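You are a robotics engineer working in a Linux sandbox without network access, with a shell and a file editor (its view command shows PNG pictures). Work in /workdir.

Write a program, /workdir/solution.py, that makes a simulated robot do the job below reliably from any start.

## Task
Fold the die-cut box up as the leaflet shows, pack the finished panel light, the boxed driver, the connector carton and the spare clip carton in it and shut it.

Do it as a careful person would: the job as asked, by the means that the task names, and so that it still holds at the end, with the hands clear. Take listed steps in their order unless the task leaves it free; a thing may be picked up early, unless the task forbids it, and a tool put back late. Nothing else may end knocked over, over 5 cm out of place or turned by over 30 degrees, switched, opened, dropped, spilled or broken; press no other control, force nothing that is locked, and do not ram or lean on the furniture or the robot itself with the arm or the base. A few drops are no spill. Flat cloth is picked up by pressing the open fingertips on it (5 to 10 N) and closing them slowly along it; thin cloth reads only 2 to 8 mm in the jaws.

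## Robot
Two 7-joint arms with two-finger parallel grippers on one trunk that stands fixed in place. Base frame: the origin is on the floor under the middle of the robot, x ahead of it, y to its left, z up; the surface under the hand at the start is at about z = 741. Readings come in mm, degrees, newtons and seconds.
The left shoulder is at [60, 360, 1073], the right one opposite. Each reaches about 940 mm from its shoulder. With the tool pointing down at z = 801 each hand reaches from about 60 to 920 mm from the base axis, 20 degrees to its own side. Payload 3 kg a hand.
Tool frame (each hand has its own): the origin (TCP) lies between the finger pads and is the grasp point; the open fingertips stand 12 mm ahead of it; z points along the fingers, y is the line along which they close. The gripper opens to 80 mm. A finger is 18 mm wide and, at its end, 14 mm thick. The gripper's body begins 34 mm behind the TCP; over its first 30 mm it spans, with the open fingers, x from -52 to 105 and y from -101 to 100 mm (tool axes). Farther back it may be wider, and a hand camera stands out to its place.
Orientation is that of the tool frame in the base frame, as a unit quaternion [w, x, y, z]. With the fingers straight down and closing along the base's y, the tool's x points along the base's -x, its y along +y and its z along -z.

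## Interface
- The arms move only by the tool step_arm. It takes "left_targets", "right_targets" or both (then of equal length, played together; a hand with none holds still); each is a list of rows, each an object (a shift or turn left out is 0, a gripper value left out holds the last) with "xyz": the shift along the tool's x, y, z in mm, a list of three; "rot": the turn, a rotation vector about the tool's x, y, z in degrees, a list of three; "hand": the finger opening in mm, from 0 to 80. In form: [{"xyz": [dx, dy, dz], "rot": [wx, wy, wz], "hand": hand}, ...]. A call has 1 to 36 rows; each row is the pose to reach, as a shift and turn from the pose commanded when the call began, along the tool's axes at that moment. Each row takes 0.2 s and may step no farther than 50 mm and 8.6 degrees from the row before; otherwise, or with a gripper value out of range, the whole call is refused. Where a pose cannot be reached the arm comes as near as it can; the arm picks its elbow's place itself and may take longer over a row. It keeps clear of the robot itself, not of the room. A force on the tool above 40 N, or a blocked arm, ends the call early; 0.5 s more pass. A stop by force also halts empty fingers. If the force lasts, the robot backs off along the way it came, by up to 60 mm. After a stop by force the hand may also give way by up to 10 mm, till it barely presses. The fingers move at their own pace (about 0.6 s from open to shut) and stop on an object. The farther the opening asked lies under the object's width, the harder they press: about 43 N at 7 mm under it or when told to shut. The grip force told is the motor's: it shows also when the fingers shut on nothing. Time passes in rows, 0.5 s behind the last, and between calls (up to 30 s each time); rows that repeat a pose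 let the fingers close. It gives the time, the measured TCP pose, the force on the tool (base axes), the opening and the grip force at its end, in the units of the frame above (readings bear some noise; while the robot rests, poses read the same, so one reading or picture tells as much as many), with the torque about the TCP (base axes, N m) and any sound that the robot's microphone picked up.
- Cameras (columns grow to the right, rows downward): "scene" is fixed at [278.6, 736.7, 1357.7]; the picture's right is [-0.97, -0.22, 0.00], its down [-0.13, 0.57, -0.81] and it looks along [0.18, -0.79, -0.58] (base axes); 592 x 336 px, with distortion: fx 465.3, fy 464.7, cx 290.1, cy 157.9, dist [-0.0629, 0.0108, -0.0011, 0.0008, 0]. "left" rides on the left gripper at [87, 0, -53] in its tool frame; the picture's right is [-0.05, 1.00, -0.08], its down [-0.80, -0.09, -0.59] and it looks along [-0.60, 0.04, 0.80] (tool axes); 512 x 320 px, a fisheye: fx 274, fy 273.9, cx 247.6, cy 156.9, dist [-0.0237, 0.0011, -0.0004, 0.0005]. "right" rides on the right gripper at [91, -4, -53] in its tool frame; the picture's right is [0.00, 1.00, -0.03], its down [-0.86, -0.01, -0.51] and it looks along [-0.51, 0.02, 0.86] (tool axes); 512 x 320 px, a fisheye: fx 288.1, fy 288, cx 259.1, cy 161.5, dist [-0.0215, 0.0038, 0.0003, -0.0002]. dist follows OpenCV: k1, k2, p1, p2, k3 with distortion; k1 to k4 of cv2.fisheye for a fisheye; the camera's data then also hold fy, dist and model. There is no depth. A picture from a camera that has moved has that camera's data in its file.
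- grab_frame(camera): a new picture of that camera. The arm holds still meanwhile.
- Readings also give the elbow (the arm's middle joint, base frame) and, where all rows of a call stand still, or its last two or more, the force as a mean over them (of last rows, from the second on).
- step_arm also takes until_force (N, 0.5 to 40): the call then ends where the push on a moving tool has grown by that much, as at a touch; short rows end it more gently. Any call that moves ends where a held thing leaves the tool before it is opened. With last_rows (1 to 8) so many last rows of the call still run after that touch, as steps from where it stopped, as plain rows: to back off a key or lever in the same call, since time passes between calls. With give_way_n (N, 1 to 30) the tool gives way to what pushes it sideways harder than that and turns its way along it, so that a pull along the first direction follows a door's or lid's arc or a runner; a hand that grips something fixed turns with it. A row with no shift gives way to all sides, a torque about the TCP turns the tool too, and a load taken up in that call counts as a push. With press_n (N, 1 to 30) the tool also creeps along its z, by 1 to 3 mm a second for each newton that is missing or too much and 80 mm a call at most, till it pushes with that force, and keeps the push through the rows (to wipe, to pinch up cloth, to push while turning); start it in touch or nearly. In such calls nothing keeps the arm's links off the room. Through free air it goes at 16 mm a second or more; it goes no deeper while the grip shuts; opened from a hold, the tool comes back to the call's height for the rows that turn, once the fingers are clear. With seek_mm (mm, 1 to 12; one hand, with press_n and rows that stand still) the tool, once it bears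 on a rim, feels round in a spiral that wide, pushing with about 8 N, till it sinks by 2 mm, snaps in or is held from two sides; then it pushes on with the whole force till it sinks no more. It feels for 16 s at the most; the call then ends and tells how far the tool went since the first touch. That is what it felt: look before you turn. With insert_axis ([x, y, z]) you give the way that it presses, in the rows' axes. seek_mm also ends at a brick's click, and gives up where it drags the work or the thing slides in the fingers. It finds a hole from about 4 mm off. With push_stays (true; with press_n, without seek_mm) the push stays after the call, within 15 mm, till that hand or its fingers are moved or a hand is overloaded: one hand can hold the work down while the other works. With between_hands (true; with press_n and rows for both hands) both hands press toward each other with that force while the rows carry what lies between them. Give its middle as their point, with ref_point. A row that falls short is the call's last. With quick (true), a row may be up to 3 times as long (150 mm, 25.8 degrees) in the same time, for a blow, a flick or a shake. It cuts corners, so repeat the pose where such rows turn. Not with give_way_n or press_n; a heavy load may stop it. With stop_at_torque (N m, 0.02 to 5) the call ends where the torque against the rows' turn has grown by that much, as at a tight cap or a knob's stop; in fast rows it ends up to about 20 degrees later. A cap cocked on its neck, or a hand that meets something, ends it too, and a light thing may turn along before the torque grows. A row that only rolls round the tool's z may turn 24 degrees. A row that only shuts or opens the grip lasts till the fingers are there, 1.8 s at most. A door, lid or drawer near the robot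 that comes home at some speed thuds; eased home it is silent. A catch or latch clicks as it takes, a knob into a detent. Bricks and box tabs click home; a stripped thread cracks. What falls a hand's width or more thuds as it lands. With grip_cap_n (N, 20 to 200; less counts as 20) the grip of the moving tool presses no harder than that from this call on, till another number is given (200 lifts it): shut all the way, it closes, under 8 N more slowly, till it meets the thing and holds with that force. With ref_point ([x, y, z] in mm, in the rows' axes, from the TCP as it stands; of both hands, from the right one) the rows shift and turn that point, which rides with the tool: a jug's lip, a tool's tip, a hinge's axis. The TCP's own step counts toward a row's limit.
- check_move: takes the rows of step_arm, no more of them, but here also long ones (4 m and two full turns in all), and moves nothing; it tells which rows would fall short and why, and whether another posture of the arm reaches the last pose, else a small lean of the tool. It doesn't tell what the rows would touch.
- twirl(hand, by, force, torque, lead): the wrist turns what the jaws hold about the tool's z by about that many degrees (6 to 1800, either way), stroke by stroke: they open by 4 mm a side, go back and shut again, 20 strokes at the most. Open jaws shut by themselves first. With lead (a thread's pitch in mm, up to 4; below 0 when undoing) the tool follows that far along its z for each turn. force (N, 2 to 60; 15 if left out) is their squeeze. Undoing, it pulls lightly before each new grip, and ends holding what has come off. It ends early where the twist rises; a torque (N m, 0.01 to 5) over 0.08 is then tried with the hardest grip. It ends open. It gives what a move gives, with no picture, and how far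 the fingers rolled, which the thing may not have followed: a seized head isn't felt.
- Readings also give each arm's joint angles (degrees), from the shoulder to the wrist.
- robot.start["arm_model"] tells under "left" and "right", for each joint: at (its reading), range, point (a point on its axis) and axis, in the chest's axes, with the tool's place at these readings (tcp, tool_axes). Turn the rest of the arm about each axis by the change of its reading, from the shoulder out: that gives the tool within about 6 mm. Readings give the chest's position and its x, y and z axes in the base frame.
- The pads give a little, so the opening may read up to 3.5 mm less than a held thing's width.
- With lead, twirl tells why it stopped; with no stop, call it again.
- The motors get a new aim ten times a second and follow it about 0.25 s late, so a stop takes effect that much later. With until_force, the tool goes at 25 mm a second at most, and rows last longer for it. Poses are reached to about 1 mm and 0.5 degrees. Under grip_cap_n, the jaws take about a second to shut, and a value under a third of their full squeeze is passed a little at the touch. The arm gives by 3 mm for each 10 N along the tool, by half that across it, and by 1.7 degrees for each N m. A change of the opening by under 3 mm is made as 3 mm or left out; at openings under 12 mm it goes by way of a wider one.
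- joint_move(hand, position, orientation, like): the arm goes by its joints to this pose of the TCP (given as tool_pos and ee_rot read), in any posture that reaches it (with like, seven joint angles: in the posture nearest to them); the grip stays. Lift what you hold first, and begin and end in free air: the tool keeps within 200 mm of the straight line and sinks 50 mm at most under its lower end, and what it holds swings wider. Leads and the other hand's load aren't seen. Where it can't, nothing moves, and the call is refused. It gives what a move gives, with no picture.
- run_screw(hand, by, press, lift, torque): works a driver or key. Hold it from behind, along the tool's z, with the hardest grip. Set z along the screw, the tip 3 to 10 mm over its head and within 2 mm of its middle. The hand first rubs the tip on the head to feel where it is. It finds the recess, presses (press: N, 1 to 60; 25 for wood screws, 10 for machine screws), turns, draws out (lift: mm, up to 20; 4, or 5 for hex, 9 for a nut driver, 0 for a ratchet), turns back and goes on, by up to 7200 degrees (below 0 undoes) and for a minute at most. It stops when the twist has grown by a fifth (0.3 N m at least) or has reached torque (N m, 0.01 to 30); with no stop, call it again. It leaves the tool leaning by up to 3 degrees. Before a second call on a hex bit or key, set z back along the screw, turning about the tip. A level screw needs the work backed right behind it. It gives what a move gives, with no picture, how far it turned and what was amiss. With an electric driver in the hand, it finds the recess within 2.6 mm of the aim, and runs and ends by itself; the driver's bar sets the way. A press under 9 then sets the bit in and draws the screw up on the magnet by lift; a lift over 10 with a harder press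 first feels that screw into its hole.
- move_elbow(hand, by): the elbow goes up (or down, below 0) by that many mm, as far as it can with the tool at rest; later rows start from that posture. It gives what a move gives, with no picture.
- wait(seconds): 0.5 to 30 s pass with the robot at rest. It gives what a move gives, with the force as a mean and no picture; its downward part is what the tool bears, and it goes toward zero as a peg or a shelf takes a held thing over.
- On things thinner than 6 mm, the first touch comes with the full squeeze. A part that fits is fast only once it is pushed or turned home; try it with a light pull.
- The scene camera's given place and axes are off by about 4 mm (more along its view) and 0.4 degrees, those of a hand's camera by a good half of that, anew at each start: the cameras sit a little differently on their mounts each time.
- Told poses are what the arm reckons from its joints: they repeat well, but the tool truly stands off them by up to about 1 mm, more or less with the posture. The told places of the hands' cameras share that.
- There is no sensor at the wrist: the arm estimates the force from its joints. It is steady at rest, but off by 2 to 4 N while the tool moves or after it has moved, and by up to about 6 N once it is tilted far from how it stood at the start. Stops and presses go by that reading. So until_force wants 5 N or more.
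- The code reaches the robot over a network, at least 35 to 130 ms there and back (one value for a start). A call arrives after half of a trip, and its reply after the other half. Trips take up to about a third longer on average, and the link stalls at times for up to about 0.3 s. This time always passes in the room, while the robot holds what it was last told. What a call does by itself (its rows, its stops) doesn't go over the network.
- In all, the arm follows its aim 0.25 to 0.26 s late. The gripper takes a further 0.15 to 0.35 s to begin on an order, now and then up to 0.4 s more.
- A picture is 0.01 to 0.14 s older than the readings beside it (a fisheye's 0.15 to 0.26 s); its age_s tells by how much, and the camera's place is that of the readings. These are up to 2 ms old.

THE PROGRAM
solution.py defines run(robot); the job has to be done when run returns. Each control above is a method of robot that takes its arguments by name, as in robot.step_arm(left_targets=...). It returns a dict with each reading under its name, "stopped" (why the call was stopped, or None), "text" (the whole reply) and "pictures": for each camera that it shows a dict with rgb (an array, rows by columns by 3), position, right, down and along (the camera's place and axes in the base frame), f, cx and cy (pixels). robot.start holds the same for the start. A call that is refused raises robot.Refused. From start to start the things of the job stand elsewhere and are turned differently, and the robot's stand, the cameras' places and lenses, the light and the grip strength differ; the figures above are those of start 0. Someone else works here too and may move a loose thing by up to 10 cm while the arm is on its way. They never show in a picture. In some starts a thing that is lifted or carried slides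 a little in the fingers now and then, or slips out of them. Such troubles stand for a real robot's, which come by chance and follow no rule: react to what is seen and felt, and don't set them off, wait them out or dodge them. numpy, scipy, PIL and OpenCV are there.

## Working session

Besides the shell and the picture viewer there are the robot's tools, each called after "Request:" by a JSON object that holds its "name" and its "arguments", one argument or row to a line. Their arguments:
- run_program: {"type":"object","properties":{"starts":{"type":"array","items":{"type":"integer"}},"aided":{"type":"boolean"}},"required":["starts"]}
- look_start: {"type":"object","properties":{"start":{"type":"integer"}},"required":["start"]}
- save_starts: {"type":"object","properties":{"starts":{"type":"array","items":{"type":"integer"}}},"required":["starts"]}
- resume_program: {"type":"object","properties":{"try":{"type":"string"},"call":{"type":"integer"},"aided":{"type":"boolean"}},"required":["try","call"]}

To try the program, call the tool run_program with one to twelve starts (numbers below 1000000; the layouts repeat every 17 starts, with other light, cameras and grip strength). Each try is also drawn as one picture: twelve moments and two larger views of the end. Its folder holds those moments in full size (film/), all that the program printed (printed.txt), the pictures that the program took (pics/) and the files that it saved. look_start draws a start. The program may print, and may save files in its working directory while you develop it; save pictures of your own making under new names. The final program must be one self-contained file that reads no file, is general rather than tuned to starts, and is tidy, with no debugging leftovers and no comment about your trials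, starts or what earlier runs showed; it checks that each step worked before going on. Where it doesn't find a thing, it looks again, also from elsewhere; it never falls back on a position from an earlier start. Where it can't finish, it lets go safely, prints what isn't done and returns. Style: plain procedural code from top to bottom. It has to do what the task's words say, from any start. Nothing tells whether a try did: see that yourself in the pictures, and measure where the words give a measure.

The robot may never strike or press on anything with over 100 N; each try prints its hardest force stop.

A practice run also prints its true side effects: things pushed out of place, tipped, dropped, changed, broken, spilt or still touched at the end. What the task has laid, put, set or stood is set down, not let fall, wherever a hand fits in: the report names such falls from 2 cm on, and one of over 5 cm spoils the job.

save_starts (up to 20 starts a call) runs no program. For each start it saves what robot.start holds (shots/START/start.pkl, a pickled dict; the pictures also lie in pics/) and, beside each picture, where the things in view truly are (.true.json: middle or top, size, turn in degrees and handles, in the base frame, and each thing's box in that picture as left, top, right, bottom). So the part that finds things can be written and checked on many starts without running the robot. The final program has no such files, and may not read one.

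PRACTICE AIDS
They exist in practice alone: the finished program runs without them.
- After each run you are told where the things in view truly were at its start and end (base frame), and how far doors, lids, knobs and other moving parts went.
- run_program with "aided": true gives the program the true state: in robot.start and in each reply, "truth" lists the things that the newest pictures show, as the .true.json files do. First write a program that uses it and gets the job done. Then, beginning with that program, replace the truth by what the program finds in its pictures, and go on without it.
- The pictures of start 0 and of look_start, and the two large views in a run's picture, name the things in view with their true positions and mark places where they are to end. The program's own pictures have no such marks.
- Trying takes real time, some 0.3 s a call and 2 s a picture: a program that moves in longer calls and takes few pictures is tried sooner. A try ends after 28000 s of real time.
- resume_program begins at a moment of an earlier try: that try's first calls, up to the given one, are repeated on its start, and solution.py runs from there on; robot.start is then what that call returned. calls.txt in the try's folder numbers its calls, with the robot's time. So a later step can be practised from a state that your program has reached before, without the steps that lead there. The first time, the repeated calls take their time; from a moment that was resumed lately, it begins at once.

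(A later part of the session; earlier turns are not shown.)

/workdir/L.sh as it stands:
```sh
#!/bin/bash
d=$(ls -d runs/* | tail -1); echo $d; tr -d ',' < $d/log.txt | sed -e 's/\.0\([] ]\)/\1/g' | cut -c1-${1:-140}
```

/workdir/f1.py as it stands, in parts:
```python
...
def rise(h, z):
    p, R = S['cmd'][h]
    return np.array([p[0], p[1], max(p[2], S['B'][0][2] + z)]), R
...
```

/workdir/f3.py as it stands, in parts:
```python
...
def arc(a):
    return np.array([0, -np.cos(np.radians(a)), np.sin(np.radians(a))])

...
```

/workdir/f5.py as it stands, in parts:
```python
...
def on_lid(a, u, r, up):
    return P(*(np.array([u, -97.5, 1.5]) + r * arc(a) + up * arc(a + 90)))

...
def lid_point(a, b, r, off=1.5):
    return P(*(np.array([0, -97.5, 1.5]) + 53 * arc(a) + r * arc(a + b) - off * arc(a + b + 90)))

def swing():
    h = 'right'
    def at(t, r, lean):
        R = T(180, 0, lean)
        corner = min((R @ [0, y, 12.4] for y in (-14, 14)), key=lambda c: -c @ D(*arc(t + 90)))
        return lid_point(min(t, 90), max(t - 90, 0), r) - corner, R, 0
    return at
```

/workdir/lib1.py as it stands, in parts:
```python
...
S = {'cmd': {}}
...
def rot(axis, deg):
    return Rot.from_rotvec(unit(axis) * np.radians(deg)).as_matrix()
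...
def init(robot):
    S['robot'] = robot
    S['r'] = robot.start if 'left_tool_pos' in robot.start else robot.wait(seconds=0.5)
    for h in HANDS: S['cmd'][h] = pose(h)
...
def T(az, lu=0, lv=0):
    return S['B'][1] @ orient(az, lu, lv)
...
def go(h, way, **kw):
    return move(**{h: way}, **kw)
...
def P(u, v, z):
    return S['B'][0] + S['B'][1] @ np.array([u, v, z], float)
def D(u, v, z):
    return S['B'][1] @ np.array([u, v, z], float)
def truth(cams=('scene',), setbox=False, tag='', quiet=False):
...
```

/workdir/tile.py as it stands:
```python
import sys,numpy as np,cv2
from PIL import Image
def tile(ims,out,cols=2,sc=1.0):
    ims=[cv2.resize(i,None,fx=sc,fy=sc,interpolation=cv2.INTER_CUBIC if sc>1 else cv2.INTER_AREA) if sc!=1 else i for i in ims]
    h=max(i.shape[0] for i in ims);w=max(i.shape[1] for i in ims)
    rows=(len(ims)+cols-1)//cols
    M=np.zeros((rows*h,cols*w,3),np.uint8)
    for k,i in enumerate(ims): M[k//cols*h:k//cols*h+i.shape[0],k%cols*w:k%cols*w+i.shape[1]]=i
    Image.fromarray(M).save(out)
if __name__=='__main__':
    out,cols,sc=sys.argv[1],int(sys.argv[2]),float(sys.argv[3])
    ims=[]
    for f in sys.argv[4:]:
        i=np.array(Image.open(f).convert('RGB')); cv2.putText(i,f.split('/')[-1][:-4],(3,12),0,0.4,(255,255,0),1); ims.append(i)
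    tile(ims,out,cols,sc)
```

```bash
cd /workdir && python - <<'EOF'
s=open('f5.py').read()
s=s[:s.index('def swing')]
s+='''def relift():
    h = 'right'
    def at(a, flap, w, out=32):
        return on_lid(a, 0, 238.2, 0) + D(*arc(a + flap)) * out, T(180, 0, a + flap - 90), w
    go(h, [at(0, 92, 40, 80), at(0, 92, 40)] + [at(0, 92, 0)] * 5, step=15)
    go(h, [at(t * 56, 92 - 17 * t, 0) for t in np.linspace(0, 1, 14)])
    go(h, [at(t * 56, 92 - 17 * t, 0) for t in np.linspace(1, 0.25, 8)] + [at(14, 88, 40)] * 4 + [at(14, 88, 40, 80)], free=True)
    truth((h, 'left'))

def behind(t, r, lean=-35, w=76):
    R = T(180, 0, lean)
    return lid_point(min(t, 90), max(t - 90, 0), r) - R @ [0, -w / 2, 12.4], R, w

def swing():
    h = 'right'
    go(h, [(behind(4, 215)[0] + Z * 110, *behind(4, 215)[1:])], free=True)
    go(h, [behind(10, 215)], step=15)
    go(h, [behind(4.5, 210), behind(4.5, 176)], until_force=6, step=4)
    go(h, [behind(t, np.interp(t, [5, 30, 90], [176, 168, 160])) for t in np.linspace(5, 60, 16)])
    truth((h, 'left'))
    go(h, [behind(t, np.interp(t, [5, 30, 90], [176, 168, 160])) for t in np.linspace(60, 100, 12)])
    truth((h, 'left'))
'''
open('f5.py','w').write(s)
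EOF
cat > m.py <<'EOF'

def run(robot):
    init(robot)
    S['B'] = (np.array([500, 70, 731.0]), rot(Z, -10.3))
    S['n'] = 0
    relift()
    p, R = S['cmd']['left']
    go('left', [(p, R, 26)] * 4 + [(p + Z * 70, R, 26), (P(0, 135, 120), T(90, 0, 20), 0), (P(0, 135, 58), T(90, 0, 20), 0)], free=True, step=20)
    go('left', [(P(0, 110, 58), T(90, 0, 20), 0)], step=4)
    swing()
    for t in (120, 140):
        go('right', [behind(k, np.interp(k, [100, 140], [160, 110]), np.interp(k, [100, 140], [-35, -45]), np.interp(k, [120, 140], [76, 30])) for k in np.linspace(t - 20, t, 8)])
        truth(('right', 'left'))
EOF
cat lib1.py f1.py f2.py f3.py f4.py f5.py m.py > solution.py; tail -1 runs/062_start12/calls.txt
```

```text
432 767.9 s grab_frame
```

Request:
{"name": "resume_program", "arguments": {
  "try": "062_start12",
  "call": 432,
  "aided": true
}}

```text
start 12: the program ran to its end; ended at 803 s after 22 calls; force stops 0; side effects: pz box front is still touched; pz box lid is still touched; picture: runs/063_start12/film.png
truly, at the start (base frame, mm): die-cut box middle [546.0, 13.0, 733.0], turned 170.0 degrees; finished panel light middle [522.0, 382.0, 820.0], turned 4.0 degrees; die-cut box inside top [545.0, 11.0, 734.0], turned 170.0 degrees; boxed driver middle [453.0, -428.0, 742.0], turned -17.0 degrees; connector carton middle [631.0, -510.0, 741.0], turned -179.0 degrees; spare clip carton middle [709.0, -329.0, 741.0], turned -95.0 degrees; die-cut box right side middle [402.0, 37.0, 733.0], turned to 0.0 degrees (shut 90.0, open 0.0); die-cut box right front ear middle [423.0, 159.0, 733.0], turned to 0.0 degrees (shut 90.0, open 0.0); die-cut box front wall middle [567.0, 135.0, 733.0], turned to -0.0 degrees (shut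 90.0, open 0.0); die-cut box wall top middle [572.0, 165.0, 733.0], turned to -0.0 degrees (shut 90.0, open 0.0); die-cut box inner wall middle [577.0, 194.0, 733.0], turned to -0.0 degrees (shut 90.0, open 0.0); die-cut box right back ear middle [381.0, -85.0, 733.0], turned to 0.0 degrees (shut 90.0, open 0.0); die-cut box back wall middle [525.0, -110.0, 733.0], turned to -0.0 degrees (shut 90.0, open 0.0); die-cut box lid middle [505.0, -227.0, 733.0], turned to 0.0 degrees (shut 90.0, open 0.0); die-cut box lid flap middle [486.0, -340.0, 733.0], turned to 0.0 degrees (shut 90.0, open 0.0); spring clip middle [450.0, 371.0, 819.0], turned to -0.0 degrees (shut 0.0, open 140.0)
truly, at the end (base frame, mm): die-cut box middle [500.0, 69.0, 733.0], turned 170.0 degrees; finished panel light middle [531.0, 60.0, 752.0], turned 175.0 degrees; die-cut box lid flap middle [500.0, 66.0, 946.0], turned to 90.8 degrees (shut 90.0, open 0.0); die-cut box wall top middle [517.0, 161.0, 786.0], turned to 83.6 degrees (shut 90.0, open 0.0); die-cut box front wall middle [518.0, 165.0, 759.0], turned to 89.5 degrees (shut 90.0, open 0.0); die-cut box lid middle [489.0, 9.0, 871.0], turned to 23.1 degrees (shut 90.0, open 0.0); die-cut box left lid wing middle [607.0, 8.0, 866.0], turned to 86.3 degrees (shut 90.0, open 0.0); die-cut box right lid wing middle [378.0, 51.0, 866.0], turned to 86.4 degrees (shut 90.0, open 0.0); die-cut box right side middle [383.0, 90.0, 759.0], turned to 89.9 degrees (shut 90.0, open 0.0); die-cut box left side middle [618.0, 47.0, 759.0], turned to 88.8 degrees (shut 90.0, open 0.0); die-cut box back wall middle [482.0, -27.0, 759.0], turned to 90.5 degrees (shut 90.0, open 0.0); die-cut box left back ear middle [572.0, -41.0, 760.0], turned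 to 90.0 degrees (shut 90.0, open 0.0); die-cut box right back ear middle [394.0, -8.0, 759.0], turned to 90.0 degrees (shut 90.0, open 0.0); box leaflet middle [891.0, -66.0, 864.0], turned -84.0 degrees
truly, parts that move: die-cut box right side turns from 90 (shut) to 0 (open) degrees: 0 at the start, 0 to 90.1 on the way, 89.9 at the end; die-cut box right front ear turns from 90 (shut) to 0 (open) degrees: 0 at the start, 0 to 89.6 on the way, 89.6 at the end; die-cut box front wall turns from 90 (shut) to 0 (open) degrees: -0 at the start, -0 to 89.5 on the way, 89.5 at the end; die-cut box wall top turns from 90 (shut) to 0 (open) degrees: -0 at the start, -0 to 83.6 on the way, 83.6 at the end; die-cut box inner wall turns from 90 (shut) to 0 (open) degrees: -0 at the start, -0 to 95.6 on the way, 95.6 at the end; die-cut box right back ear turns from 90 (shut) to 0 (open) degrees: 0 at the start, 0 to 90 on the way, 90 at the end; die-cut box back wall turns from 90 (shut) to 0 (open) degrees: -0 at the start, -0 to 90.5 on the way, 90.5 at the end; die-cut box lid turns from 90 (shut) to 0 (open) degrees: 0 at the start, -2.6 to 23.1 on the way, 23.1 at the end
```

```bash
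cd /workdir && ./L.sh 200; python tile.py v/a.png 2 1.3 $(ls runs/063_start12/pics/*.png | tail -6)
```

```text
runs/063_start12
#1 772s r [-0.1 -334.5 33.5] e [-0.1 0.1 0] 0.3 F [1 -3 -1] w 2.6 27 o [-1 0 2] 
#2 775s r [-1 -210.8 222.9] e [-1 -1.1 -0.2] 0.5 F [2 0 -1] w 2.6 27 o [0 -1 2] 
#3 778s r [0 -311.6 137.3] e [0 0.4 -0.1] 0.4 F [0 0 1] w 39.9 0 o [0 0 0] 
#5 TRUTH  FrWa=90 InWa=96 LiFl=87 WaTo=84 rBaEa=88 rFrEa=90 rLiWi=86 rSi=90 [([500 70 733] 170 0)]
#6 784s l [-0.2 135.2 58.2] e [-0.2 0.2 0.2] 0.1 F [0 -1 0] w 0 21 o [-1 -1 -1] 
#7 786s l [0.7 110.1 57.4] e [0.7 0.1 -0.6] 0.2 F [1 1 0] w 0 21 o [0 -1 -1] 
#8 787s r [-0.7 -341.2 160.8] e [-0.7 -0.3 0.1] 0.1 F [0 -2 0] w 75.9 0 o [1 -2 0] 
#9 789s r [0.1 -338.5 78.3] e [0.1 -0.9 -0.2] 0.1 F [-1 -2 2] w 75.9 0 o [1 -2 0] 
#10 793s r [0.3 -305.1 50.2] e [0.3 -3.2 0.3] 0.2 F [-1 -3 1] w 75.9 0 o [1 0 1] touch
#11 797s r [1 -184.5 220.4] e [1 -1.2 -0.2] 0.4 F [0 -4 -1] w 75.9 1 o [1 -1 1] 
#13 TRUTH  BaWa=52 FrWa=90 InWa=96 Li=10 LiFl=91 WaTo=84 lBaEa=90 lLiWi=86 lSi=89 rFrEa=90 rLiWi=86 rSi=90 [([500 69 733] 169 0)]
#14 800s r [1.6 -47.7 244.9] e [1.6 -0.5 0.6] 0.4 F [0 -4 1] w 75.9 0 o [1 0 1] 
#16 TRUTH  BaWa=90 FrWa=90 InWa=96 Li=10 LiFl=91 WaTo=84 lLiWi=86 lSi=89 rBaEa=90 rLiWi=86 rSi=90 [([500 69 733] 170 0)]
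#17 802s r [1.3 -20.6 219.8] e [1.3 -10.4 13.7] 1.8 F [0 -5 1] w 75.9 1 o [1 0 1] 
   TEXT ['right OOR: row 7 (row 7: the arm would meet the other arm; short by 9 mm and 1 degrees)']
#19 TRUTH  BaWa=90 FrWa=90 InWa=96 Li=23 LiFl=91 WaTo=84 lBaEa=90 lLiWi=86 lSi=89 rLiWi=86 rSi=90 [([500 69 733] 170 0)]
#20 803s r [1.3 -20.6 219.8] e [1.3 -8.2 74.1] 6.8 F [0 -5 1] w 75.9 0 o [1 -1 1] 
   TEXT ['right OOR: row 1 (row 1: the arm would meet the other arm; short by 17 mm and 2 degrees)']
#22 TRUTH  BaWa=90 FrWa=90 InWa=96 Li=23 LiFl=91 WaTo=84 lBaEa=90 lLiWi=86 lSi=89 rLiWi=86 rSi=90 [([500 69 733] 170 0)]
```

View /workdir/v/a.png

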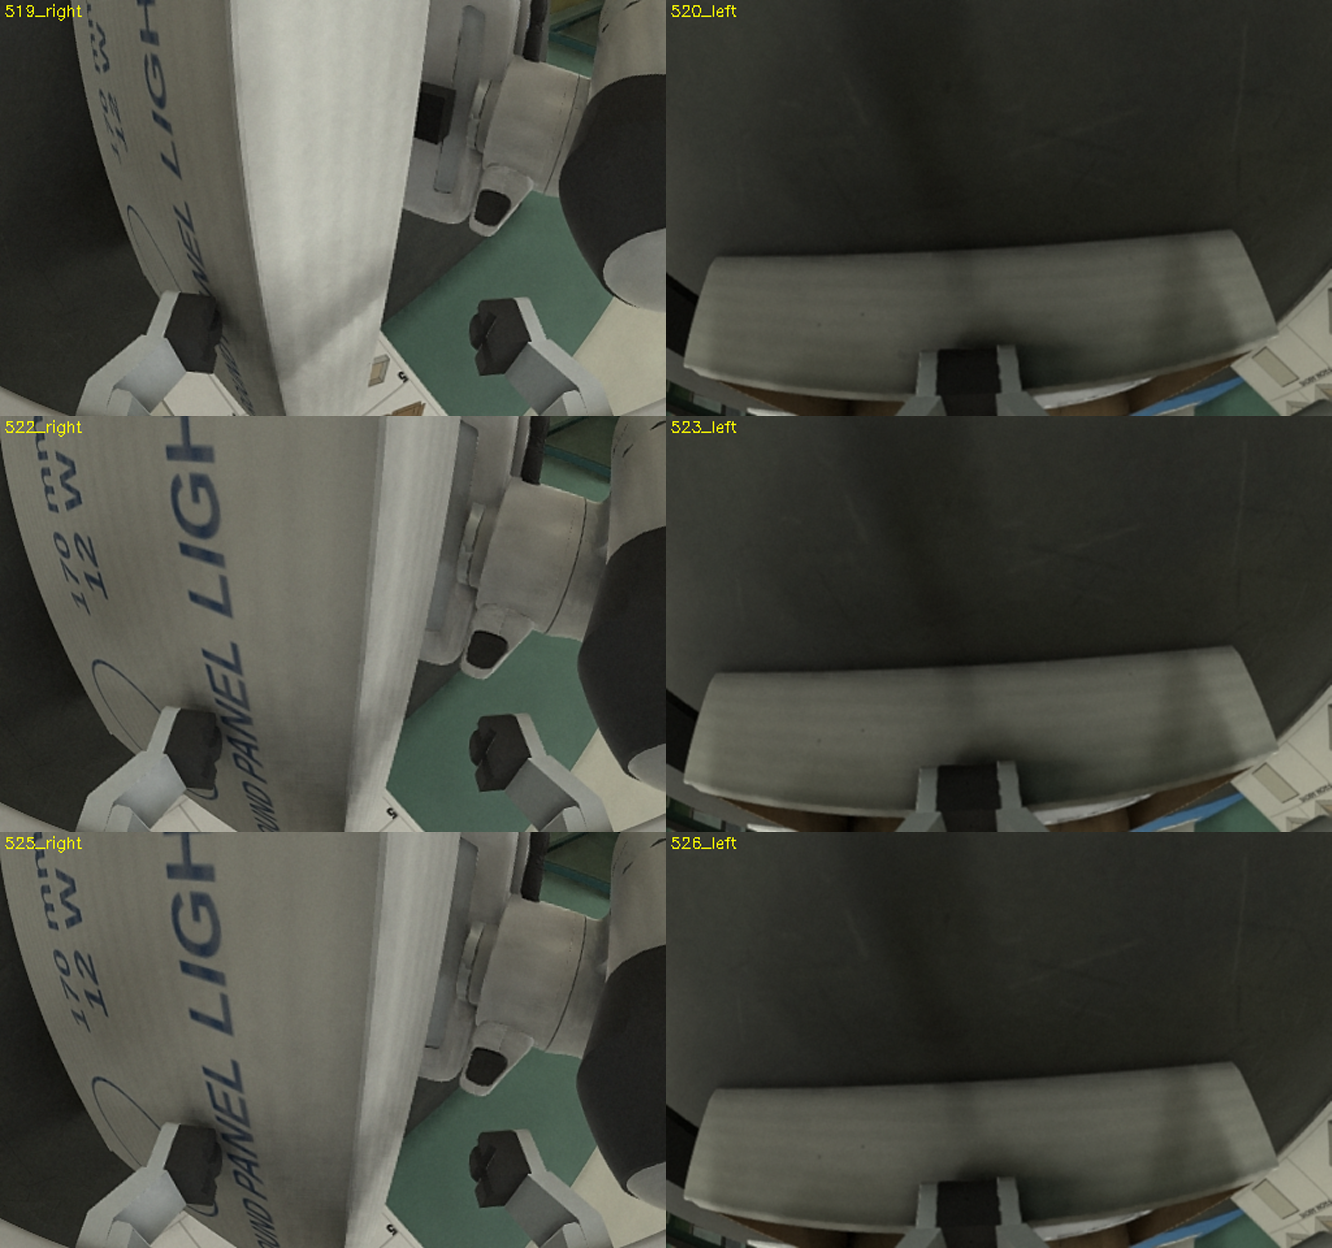

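```bash
cd /workdir && cat > m.py <<'EOF'

def run(robot):
    init(robot)
    S['B'] = (np.array([500, 69, 731.0]), rot(Z, -10.3))
    S['n'] = 0
    go('left', [(P(-30, 220, 70), T(90, 0, 20), 0), (P(-30, 250, 90), T(180, 0, 45), 0)], free=True)
    for t0, t in ((100, 130), (130, 150), (150, 163), (163, 168), (168, 174), (174, 180)):
        r = go('right', [behind(k, np.interp(k, [100, 140], [160, 140]), -35, np.interp(k, [120, 140], [76, 30])) for k in np.linspace(t0, t, 8)], until_force=12)
        truth(('right', 'left'))
        if r['stopped']: break
EOF
cat lib1.py f1.py f2.py f3.py f4.py f5.py m.py > solution.py
```

```text
(no output)
```

Request:
{"name": "resume_program", "arguments": {
  "try": "063_start12",
  "call": 448,
  "aided": true
}}

```text
start 12: the program ran to its end; ended at 809 s after 7 calls; force stops 1, the hardest at 62 N; side effects: pz box lid is still touched; pz box flap is still touched; picture: runs/064_start12/film.png
truly, at the start (base frame, mm): die-cut box middle [546.0, 13.0, 733.0], turned 170.0 degrees; finished panel light middle [522.0, 382.0, 820.0], turned 4.0 degrees; die-cut box inside top [545.0, 11.0, 734.0], turned 170.0 degrees; boxed driver middle [453.0, -428.0, 742.0], turned -17.0 degrees; connector carton middle [631.0, -510.0, 741.0], turned -179.0 degrees; spare clip carton middle [709.0, -329.0, 741.0], turned -95.0 degrees; die-cut box right side middle [402.0, 37.0, 733.0], turned to 0.0 degrees (shut 90.0, open 0.0); die-cut box right front ear middle [423.0, 159.0, 733.0], turned to 0.0 degrees (shut 90.0, open 0.0); die-cut box front wall middle [567.0, 135.0, 733.0], turned to -0.0 degrees (shut 90.0, open 0.0); die-cut box wall top middle [572.0, 165.0, 733.0], turned to -0.0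 degrees (shut 90.0, open 0.0); die-cut box inner wall middle [577.0, 194.0, 733.0], turned to -0.0 degrees (shut 90.0, open 0.0); die-cut box right back ear middle [381.0, -85.0, 733.0], turned to 0.0 degrees (shut 90.0, open 0.0); die-cut box back wall middle [525.0, -110.0, 733.0], turned to -0.0 degrees (shut 90.0, open 0.0); die-cut box lid middle [505.0, -227.0, 733.0], turned to 0.0 degrees (shut 90.0, open 0.0); die-cut box lid flap middle [486.0, -340.0, 733.0], turned to 0.0 degrees (shut 90.0, open 0.0); spring clip middle [450.0, 371.0, 819.0], turned to -0.0 degrees (shut 0.0, open 140.0)
truly, at the end (base frame, mm): die-cut box middle [502.0, 88.0, 733.0], turned 170.0 degrees; finished panel light middle [533.0, 77.0, 752.0], turned 175.0 degrees; boxed driver middle [413.0, 98.0, 745.0], turned -100.0 degrees; spare clip carton middle [415.0, 36.0, 744.0], turned -101.0 degrees; die-cut box lid flap middle [505.0, 105.0, 917.0], turned to 121.8 degrees (shut 90.0, open 0.0); die-cut box lid middle [495.0, 44.0, 862.0], turned to 35.0 degrees (shut 90.0, open 0.0); die-cut box wall top middle [519.0, 181.0, 786.0], turned to 83.6 degrees (shut 90.0, open 0.0); die-cut box front wall middle [519.0, 184.0, 759.0], turned to 89.5 degrees (shut 90.0, open 0.0); die-cut box right lid wing middle [383.0, 83.0, 853.0], turned to 86.4 degrees (shut 90.0, open 0.0); die-cut box left lid wing middle [613.0, 43.0, 853.0], turned to 86.3 degrees (shut 90.0, open 0.0); die-cut box back wall middle [486.0, -8.0, 759.0], turned to 89.9 degrees (shut 90.0, open 0.0); die-cut box right side middle [385.0, 109.0, 759.0], turned to 89.9 degrees (shut 90.0, open 0.0); die-cut box left side middle [621.0, 67.0, 759.0], turned to 88.8 degrees (shut 90.0, open 0.0); die-cut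 box left back ear middle [576.0, -20.0, 760.0], turned to 90.1 degrees (shut 90.0, open 0.0); die-cut box right back ear middle [397.0, 11.0, 759.0], turned to 89.6 degrees (shut 90.0, open 0.0); box leaflet middle [891.0, -66.0, 864.0], turned -84.0 degrees
truly, parts that move: die-cut box right side turns from 90 (shut) to 0 (open) degrees: 0 at the start, 0 to 89.9 on the way, 89.9 at the end; die-cut box right front ear turns from 90 (shut) to 0 (open) degrees: 0 at the start, 0 to 89.6 on the way, 89.6 at the end; die-cut box front wall turns from 90 (shut) to 0 (open) degrees: -0 at the start, -0 to 89.5 on the way, 89.5 at the end; die-cut box wall top turns from 90 (shut) to 0 (open) degrees: -0 at the start, -0 to 83.6 on the way, 83.6 at the end; die-cut box inner wall turns from 90 (shut) to 0 (open) degrees: -0 at the start, -0 to 95.6 on the way, 95.6 at the end; die-cut box right back ear turns from 90 (shut) to 0 (open) degrees: 0 at the start, 0 to 89.6 on the way, 89.6 at the end; die-cut box back wall turns from 90 (shut) to 0 (open) degrees: -0 at the start, -0 to 90.5 on the way, 89.9 at the end; die-cut box lid turns from 90 (shut) to 0 (open) degrees: 0 at the start, -2.6 to 35 on the way, 35 at the end
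```

```bash
cd /workdir && ./L.sh 200; python tile.py v/a.png 2 1.3 $(ls runs/064_start12/pics/*.png | tail -4)
```

```text
runs/064_start12
#1 803s l [-20 235.2 94.8] e [10 -14.8 4.8] 23.5 F [1 -4 3] w 9.9 0 o [1 -5 2] STOP in row 15 (left hand): the force on the tool passed its limit at 62 N (the reading
#2 807s r [-0.3 8.8 192.9] e [-0.3 -0.4 1] 0.3 F [0 -2 6] w 53.1 0 o [2 -5 2] 
#4 TRUTH  BaWa=90 FrWa=90 InWa=96 Li=34 LiFl=97 WaTo=84 lBaEa=90 lLiWi=86 lSi=89 rLiWi=86 rSi=90 [([503 86 733] 170 0)]
#5 809s r [-0.8 11.6 191.9] e [-0.8 -16.5 47.3] 1.6 F [-1 -3 12] w 43.6 26 o [2 -4 0] touch
#7 TRUTH  BaWa=90 FrWa=90 InWa=96 Li=35 LiFl=122 WaTo=84 lBaEa=90 lLiWi=86 lSi=89 rLiWi=86 rSi=90 [([502 88 733] 170 0)]
```

View /workdir/v/a.png

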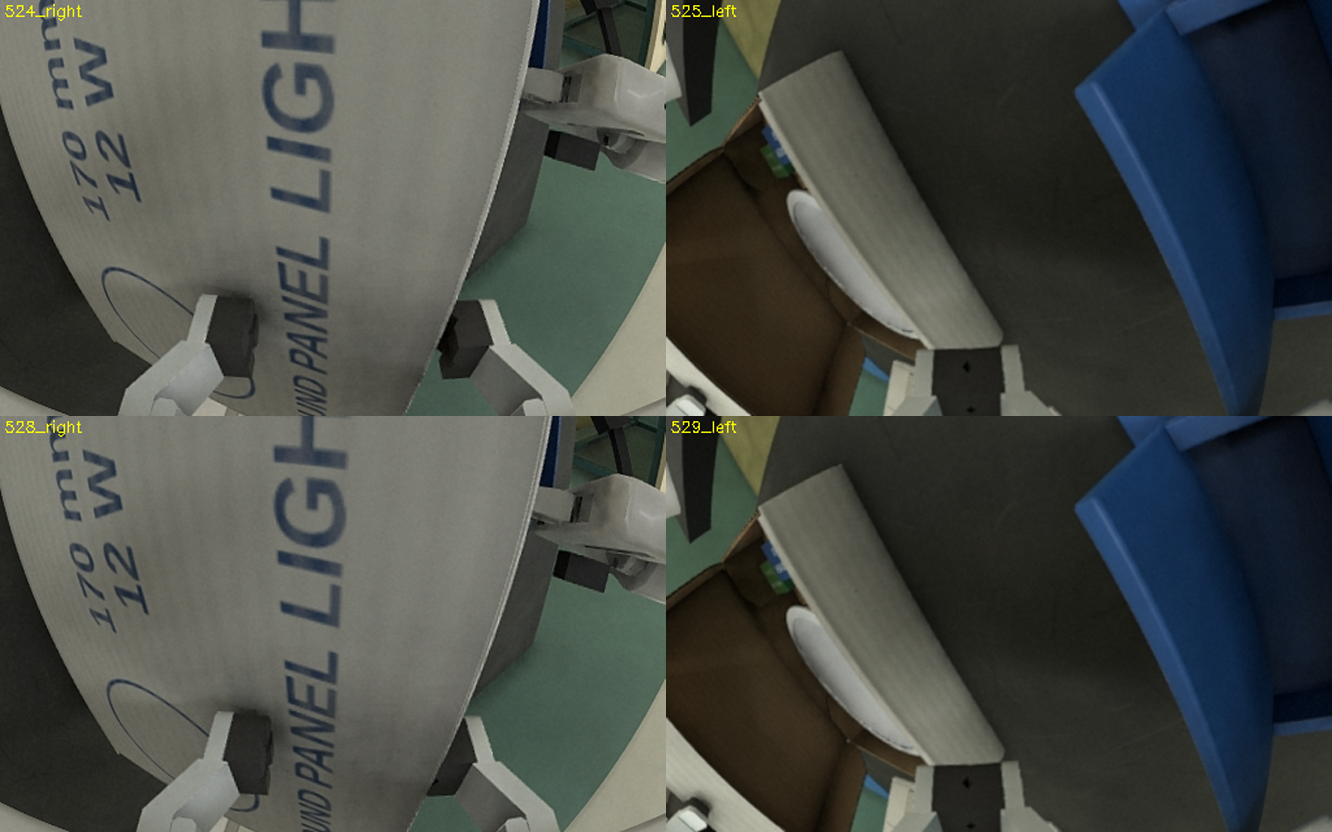

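```bash
cd /workdir
cat >> f5.py <<'EOF'

def corner(t, f, r=130, e=26, dv=0, more=0):
    a = np.radians(f)
    d = np.array([185.2 + e * np.cos(a) + 1.5 * np.sin(a) - r, e * np.sin(a) - 1.5 * np.cos(a) + 1.5])
    p, R, w = behind(t, r, t - 180 + np.degrees(np.arctan2(d[1], d[0])), np.hypot(*d) + more)
    return p + D(0, dv, 0), R, w
EOF
cat > m.py <<'EOF'

def run(robot):
    init(robot)
    S['B'] = (np.array([500, 69, 731.0]), rot(Z, -10.3))
    S['n'] = 0
    go('left', [(P(0, 140, 80), T(90, 0, 20), 0), (P(0, 170, 160), T(90, 0, 20), 0), (P(0, 330, 170), T(90, 0, 20), 0)], free=True)
    go('right', [behind(102, 150, -45), corner(105, 90, more=12)], step=8)
    for t0, t in ((105, 130), (130, 150), (150, 163), (163, 169)):
        r = go('right', [corner(k, np.interp(k, [105, 130], [95, 106]), dv=np.interp(k, [105, 160], [0, 10])) for k in np.linspace(t0, t, 8)], until_force=12)
        truth(('left',))
        if r['stopped']: return
    for t0, t in ((169, 175), (175, 181)):
        r = go('right', [behind(k, 140, -10, 76) for k in np.linspace(t0, t, 8)], until_force=12, step=4)
        truth(('left',))
    go('right', [S['cmd']['right']] * 10, press_n=12)
    truth(('left',))
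    go('right', [rise('right', 130)], step=5)
    truth(('left',))
EOF
cat lib1.py f1.py f2.py f3.py f4.py f5.py m.py > solution.py
```

```text
(no output)
```

Request:
{"name": "resume_program", "arguments": {
  "try": "063_start12",
  "call": 448,
  "aided": true
}}

```text
start 12: the program ran to its end; ended at 817 s after 18 calls; force stops 0; side effects: pz box lid is still touched; pz box flap is still touched; picture: runs/065_start12/film.png
truly, at the start (base frame, mm): die-cut box middle [546.0, 13.0, 733.0], turned 170.0 degrees; finished panel light middle [522.0, 382.0, 820.0], turned 4.0 degrees; die-cut box inside top [545.0, 11.0, 734.0], turned 170.0 degrees; boxed driver middle [453.0, -428.0, 742.0], turned -17.0 degrees; connector carton middle [631.0, -510.0, 741.0], turned -179.0 degrees; spare clip carton middle [709.0, -329.0, 741.0], turned -95.0 degrees; die-cut box right side middle [402.0, 37.0, 733.0], turned to 0.0 degrees (shut 90.0, open 0.0); die-cut box right front ear middle [423.0, 159.0, 733.0], turned to 0.0 degrees (shut 90.0, open 0.0); die-cut box front wall middle [567.0, 135.0, 733.0], turned to -0.0 degrees (shut 90.0, open 0.0); die-cut box wall top middle [572.0, 165.0, 733.0], turned to -0.0 degrees (shut 90.0, open 0.0); die-cut box inner wall middle [577.0, 194.0, 733.0], turned to -0.0 degrees (shut 90.0, open 0.0); die-cut box right back ear middle [381.0, -85.0, 733.0], turned to 0.0 degrees (shut 90.0, open 0.0); die-cut box back wall middle [525.0, -110.0, 733.0], turned to -0.0 degrees (shut 90.0, open 0.0); die-cut box lid middle [505.0, -227.0, 733.0], turned to 0.0 degrees (shut 90.0, open 0.0); die-cut box lid flap middle [486.0, -340.0, 733.0], turned to 0.0 degrees (shut 90.0, open 0.0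); spring clip middle [450.0, 371.0, 819.0], turned to -0.0 degrees (shut 0.0, open 140.0)
truly, at the end (base frame, mm): die-cut box middle [503.0, 82.0, 733.0], turned 170.0 degrees; finished panel light middle [534.0, 74.0, 752.0], turned 175.0 degrees; boxed driver middle [413.0, 94.0, 745.0], turned -100.0 degrees; spare clip carton middle [415.0, 31.0, 744.0], turned -101.0 degrees; die-cut box lid flap middle [515.0, 148.0, 861.0], turned to 103.4 degrees (shut 90.0, open 0.0); die-cut box lid middle [499.0, 64.0, 834.0], turned to 58.1 degrees (shut 90.0, open 0.0); die-cut box wall top middle [520.0, 175.0, 786.0], turned to 83.6 degrees (shut 90.0, open 0.0); die-cut box inner wall middle [519.0, 171.0, 761.0], turned to 95.6 degrees (shut 90.0, open 0.0); die-cut box front wall middle [520.0, 178.0, 759.0], turned to 89.5 degrees (shut 90.0, open 0.0); die-cut box left lid wing middle [616.0, 57.0, 818.0], turned to 86.9 degrees (shut 90.0, open 0.0); die-cut box right lid wing middle [388.0, 99.0, 818.0], turned to 88.0 degrees (shut 90.0, open 0.0); die-cut box left side middle [621.0, 60.0, 759.0], turned to 88.8 degrees (shut 90.0, open 0.0); die-cut box right side middle [385.0, 104.0, 759.0], turned to 89.9 degrees (shut 90.0, open 0.0); die-cut box back wall middle [485.0, -14.0, 759.0], turned to 90.5 degrees (shut 90.0, open 0.0); die-cut box left back ear middle [575.0, -27.0, 760.0], turned to 90.0 degrees (shut 90.0, open 0.0); die-cut box right back ear middle [397.0, 6.0, 759.0], turned to 90.0 degrees (shut 90.0, open 0.0)
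truly, parts that move: die-cut box right side turns from 90 (shut) to 0 (open) degrees: 0 at the start, 0 to 89.9 on the way, 89.9 at the end; die-cut box right front ear turns from 90 (shut) to 0 (open) degrees: 0 at the start, 0 to 0 on the way, 0 at the end; die-cut box front wall turns from 90 (shut) to 0 (open) degrees: -0 at the start, -0 to 89.5 on the way, 89.5 at the end; die-cut box wall top turns from 90 (shut) to 0 (open) degrees: -0 at the start, -0 to 83.6 on the way, 83.6 at the end; die-cut box inner wall turns from 90 (shut) to 0 (open) degrees: -0 at the start, -0 to 95.6 on the way, 95.6 at the end; die-cut box right back ear turns from 90 (shut) to 0 (open) degrees: 0 at the start, 0 to 90 on the way, 90 at the end; die-cut box back wall turns from 90 (shut) to 0 (open) degrees: -0 at the start, -0 to 90.5 on the way, 90.5 at the end; die-cut box lid turns from 90 (shut) to 0 (open) degrees: 0 at the start, 0 to 59.9 on the way, 58.1 at the end
```

```bash
cd /workdir && ./L.sh 200; python tile.py v/a.png 3 1.1 $(ls runs/065_start12/pics/*.png | tail -6)
```

```text
runs/065_start12
#1 802s l [-0.1 329.9 169.6] e [-0.1 -0.1 -0.4] 0.2 F [0 -1 1] w 0 21 o [0 -4 1] 
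#2 804s r [-1 -51 216.6] e [-1 -0.9 -0.3] 0.2 F [1 -5 1] w 75.9 0 o [0 -1 0] 
#3 808s r [-0.4 10.6 177.4] e [-0.4 -0.5 0.5] 0.4 F [-1 -3 4] w 55.8 1 o [1 -1 0] 
#4 TRUTH  BaWa=90 FrWa=90 Li=36 LiFl=117 WaTo=84 lBaEa=90 lLiWi=86 lSi=89 rBaEa=90 rLiWi=86 rSi=90 [([502 81 733] 170 0)]
#5 810s r [0.1 44.1 143] e [0.1 -6.2 9.1] 3.6 F [0 0 2] w 55.8 1 o [0 -1 -1] 
   TEXT ['right OOR: row 8 (row 8: joint 1 at its end (1 is at the shoulder); short by 10 mm and 4 degrees)']
#6 TRUTH  BaWa=90 FrWa=90 Li=54 LiFl=116 WaTo=84 lBaEa=90 lLiWi=87 lSi=89 rBaEa=90 rLiWi=88 rSi=90 [([502 82 733] 170 0)]
#7 811s r [0 44.1 143] e [0 -22.3 42.5] 16.6 F [0 0 2] w 55.8 2 o [0 -1 -1] 
   TEXT ['right OOR: row 1 (row 1: joint 1 at its end (1 is at the shoulder); short by 11 mm and 4 degrees)']
#8 TRUTH  BaWa=90 FrWa=90 Li=54 LiFl=116 WaTo=84 lBaEa=90 lLiWi=87 lSi=89 rBaEa=90 rLiWi=88 rSi=90 [([502 82 733] 170 0)]
#9 812s r [0 44.1 143] e [0 -26.3 58.9] 22.6 F [1 0 2] w 55.8 1 o [0 -1 -1] 
   TEXT ['right OOR: row 1 (row 1: joint 1 at its end (1 is at the shoulder); short by 16 mm and 6 degrees)']
#10 TRUTH  BaWa=90 FrWa=90 Li=54 LiFl=116 WaTo=84 lBaEa=90 lLiWi=87 lSi=89 rBaEa=90 rLiWi=88 rSi=90 []
#11 813s r [1.6 45.6 139.2] e [1.6 -31.5 52.2] 4.7 F [-1 -2 2] w 76.2 1 o [0 -1 -1] 
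   TEXT ['right OOR: row 2 (row 2: joint 1 at its end (1 is at the shoulder); short by 5 mm and 0 degrees)']
#12 TRUTH  BaWa=90 FrWa=90 Li=54 LiFl=99 WaTo=84 lBaEa=90 lLiWi=87 lSi=89 rBaEa=90 rLiWi=88 rSi=90 []
#13 814s r [2.4 46.4 136.9] e [2.4 -31.4 64.5] 4.3 F [-1 -2 1] w 75.9 0 o [1 -1 -1] 
   TEXT ['right OOR: row 2 (row 2: joint 1 at its end (1 is at the shoulder); short by 5 mm and 0 degrees)']
#14 TRUTH  BaWa=90 FrWa=90 Li=55 LiFl=98 WaTo=84 lBaEa=90 lLiWi=87 lSi=89 rBaEa=90 rLiWi=88 rSi=90 []
#15 816s r [3.5 46.8 127] e [1 0.4 -9.9] 0.1 F [-2 -1 2] w 76.2 0 o [1 -1 -1] 
   TEXT ['right OOR: row 5 (row 5: joint 1 at its end (1 is at the shoulder); short by 0 mm and 0 degrees)']
#16 TRUTH  BaWa=90 FrWa=90 Li=60 LiFl=104 WaTo=84 lBaEa=90 lLiWi=87 lSi=89 rBaEa=90 rLiWi=88 rSi=90 [([502 82 733] 170 0)]
#17 817s r [3.7 46.4 129.7] e [0.2 -0.4 -0.3] 0.1 F [2 -2 1] w 76.2 0 o [0 -1 -1] 
#18 TRUTH  BaWa=90 FrWa=90 Li=58 LiFl=103 WaTo=84 lBaEa=90 lLiWi=87 lSi=89 rBaEa=90 rLiWi=88 rSi=90 [([503 82 733] 170 0)]
```

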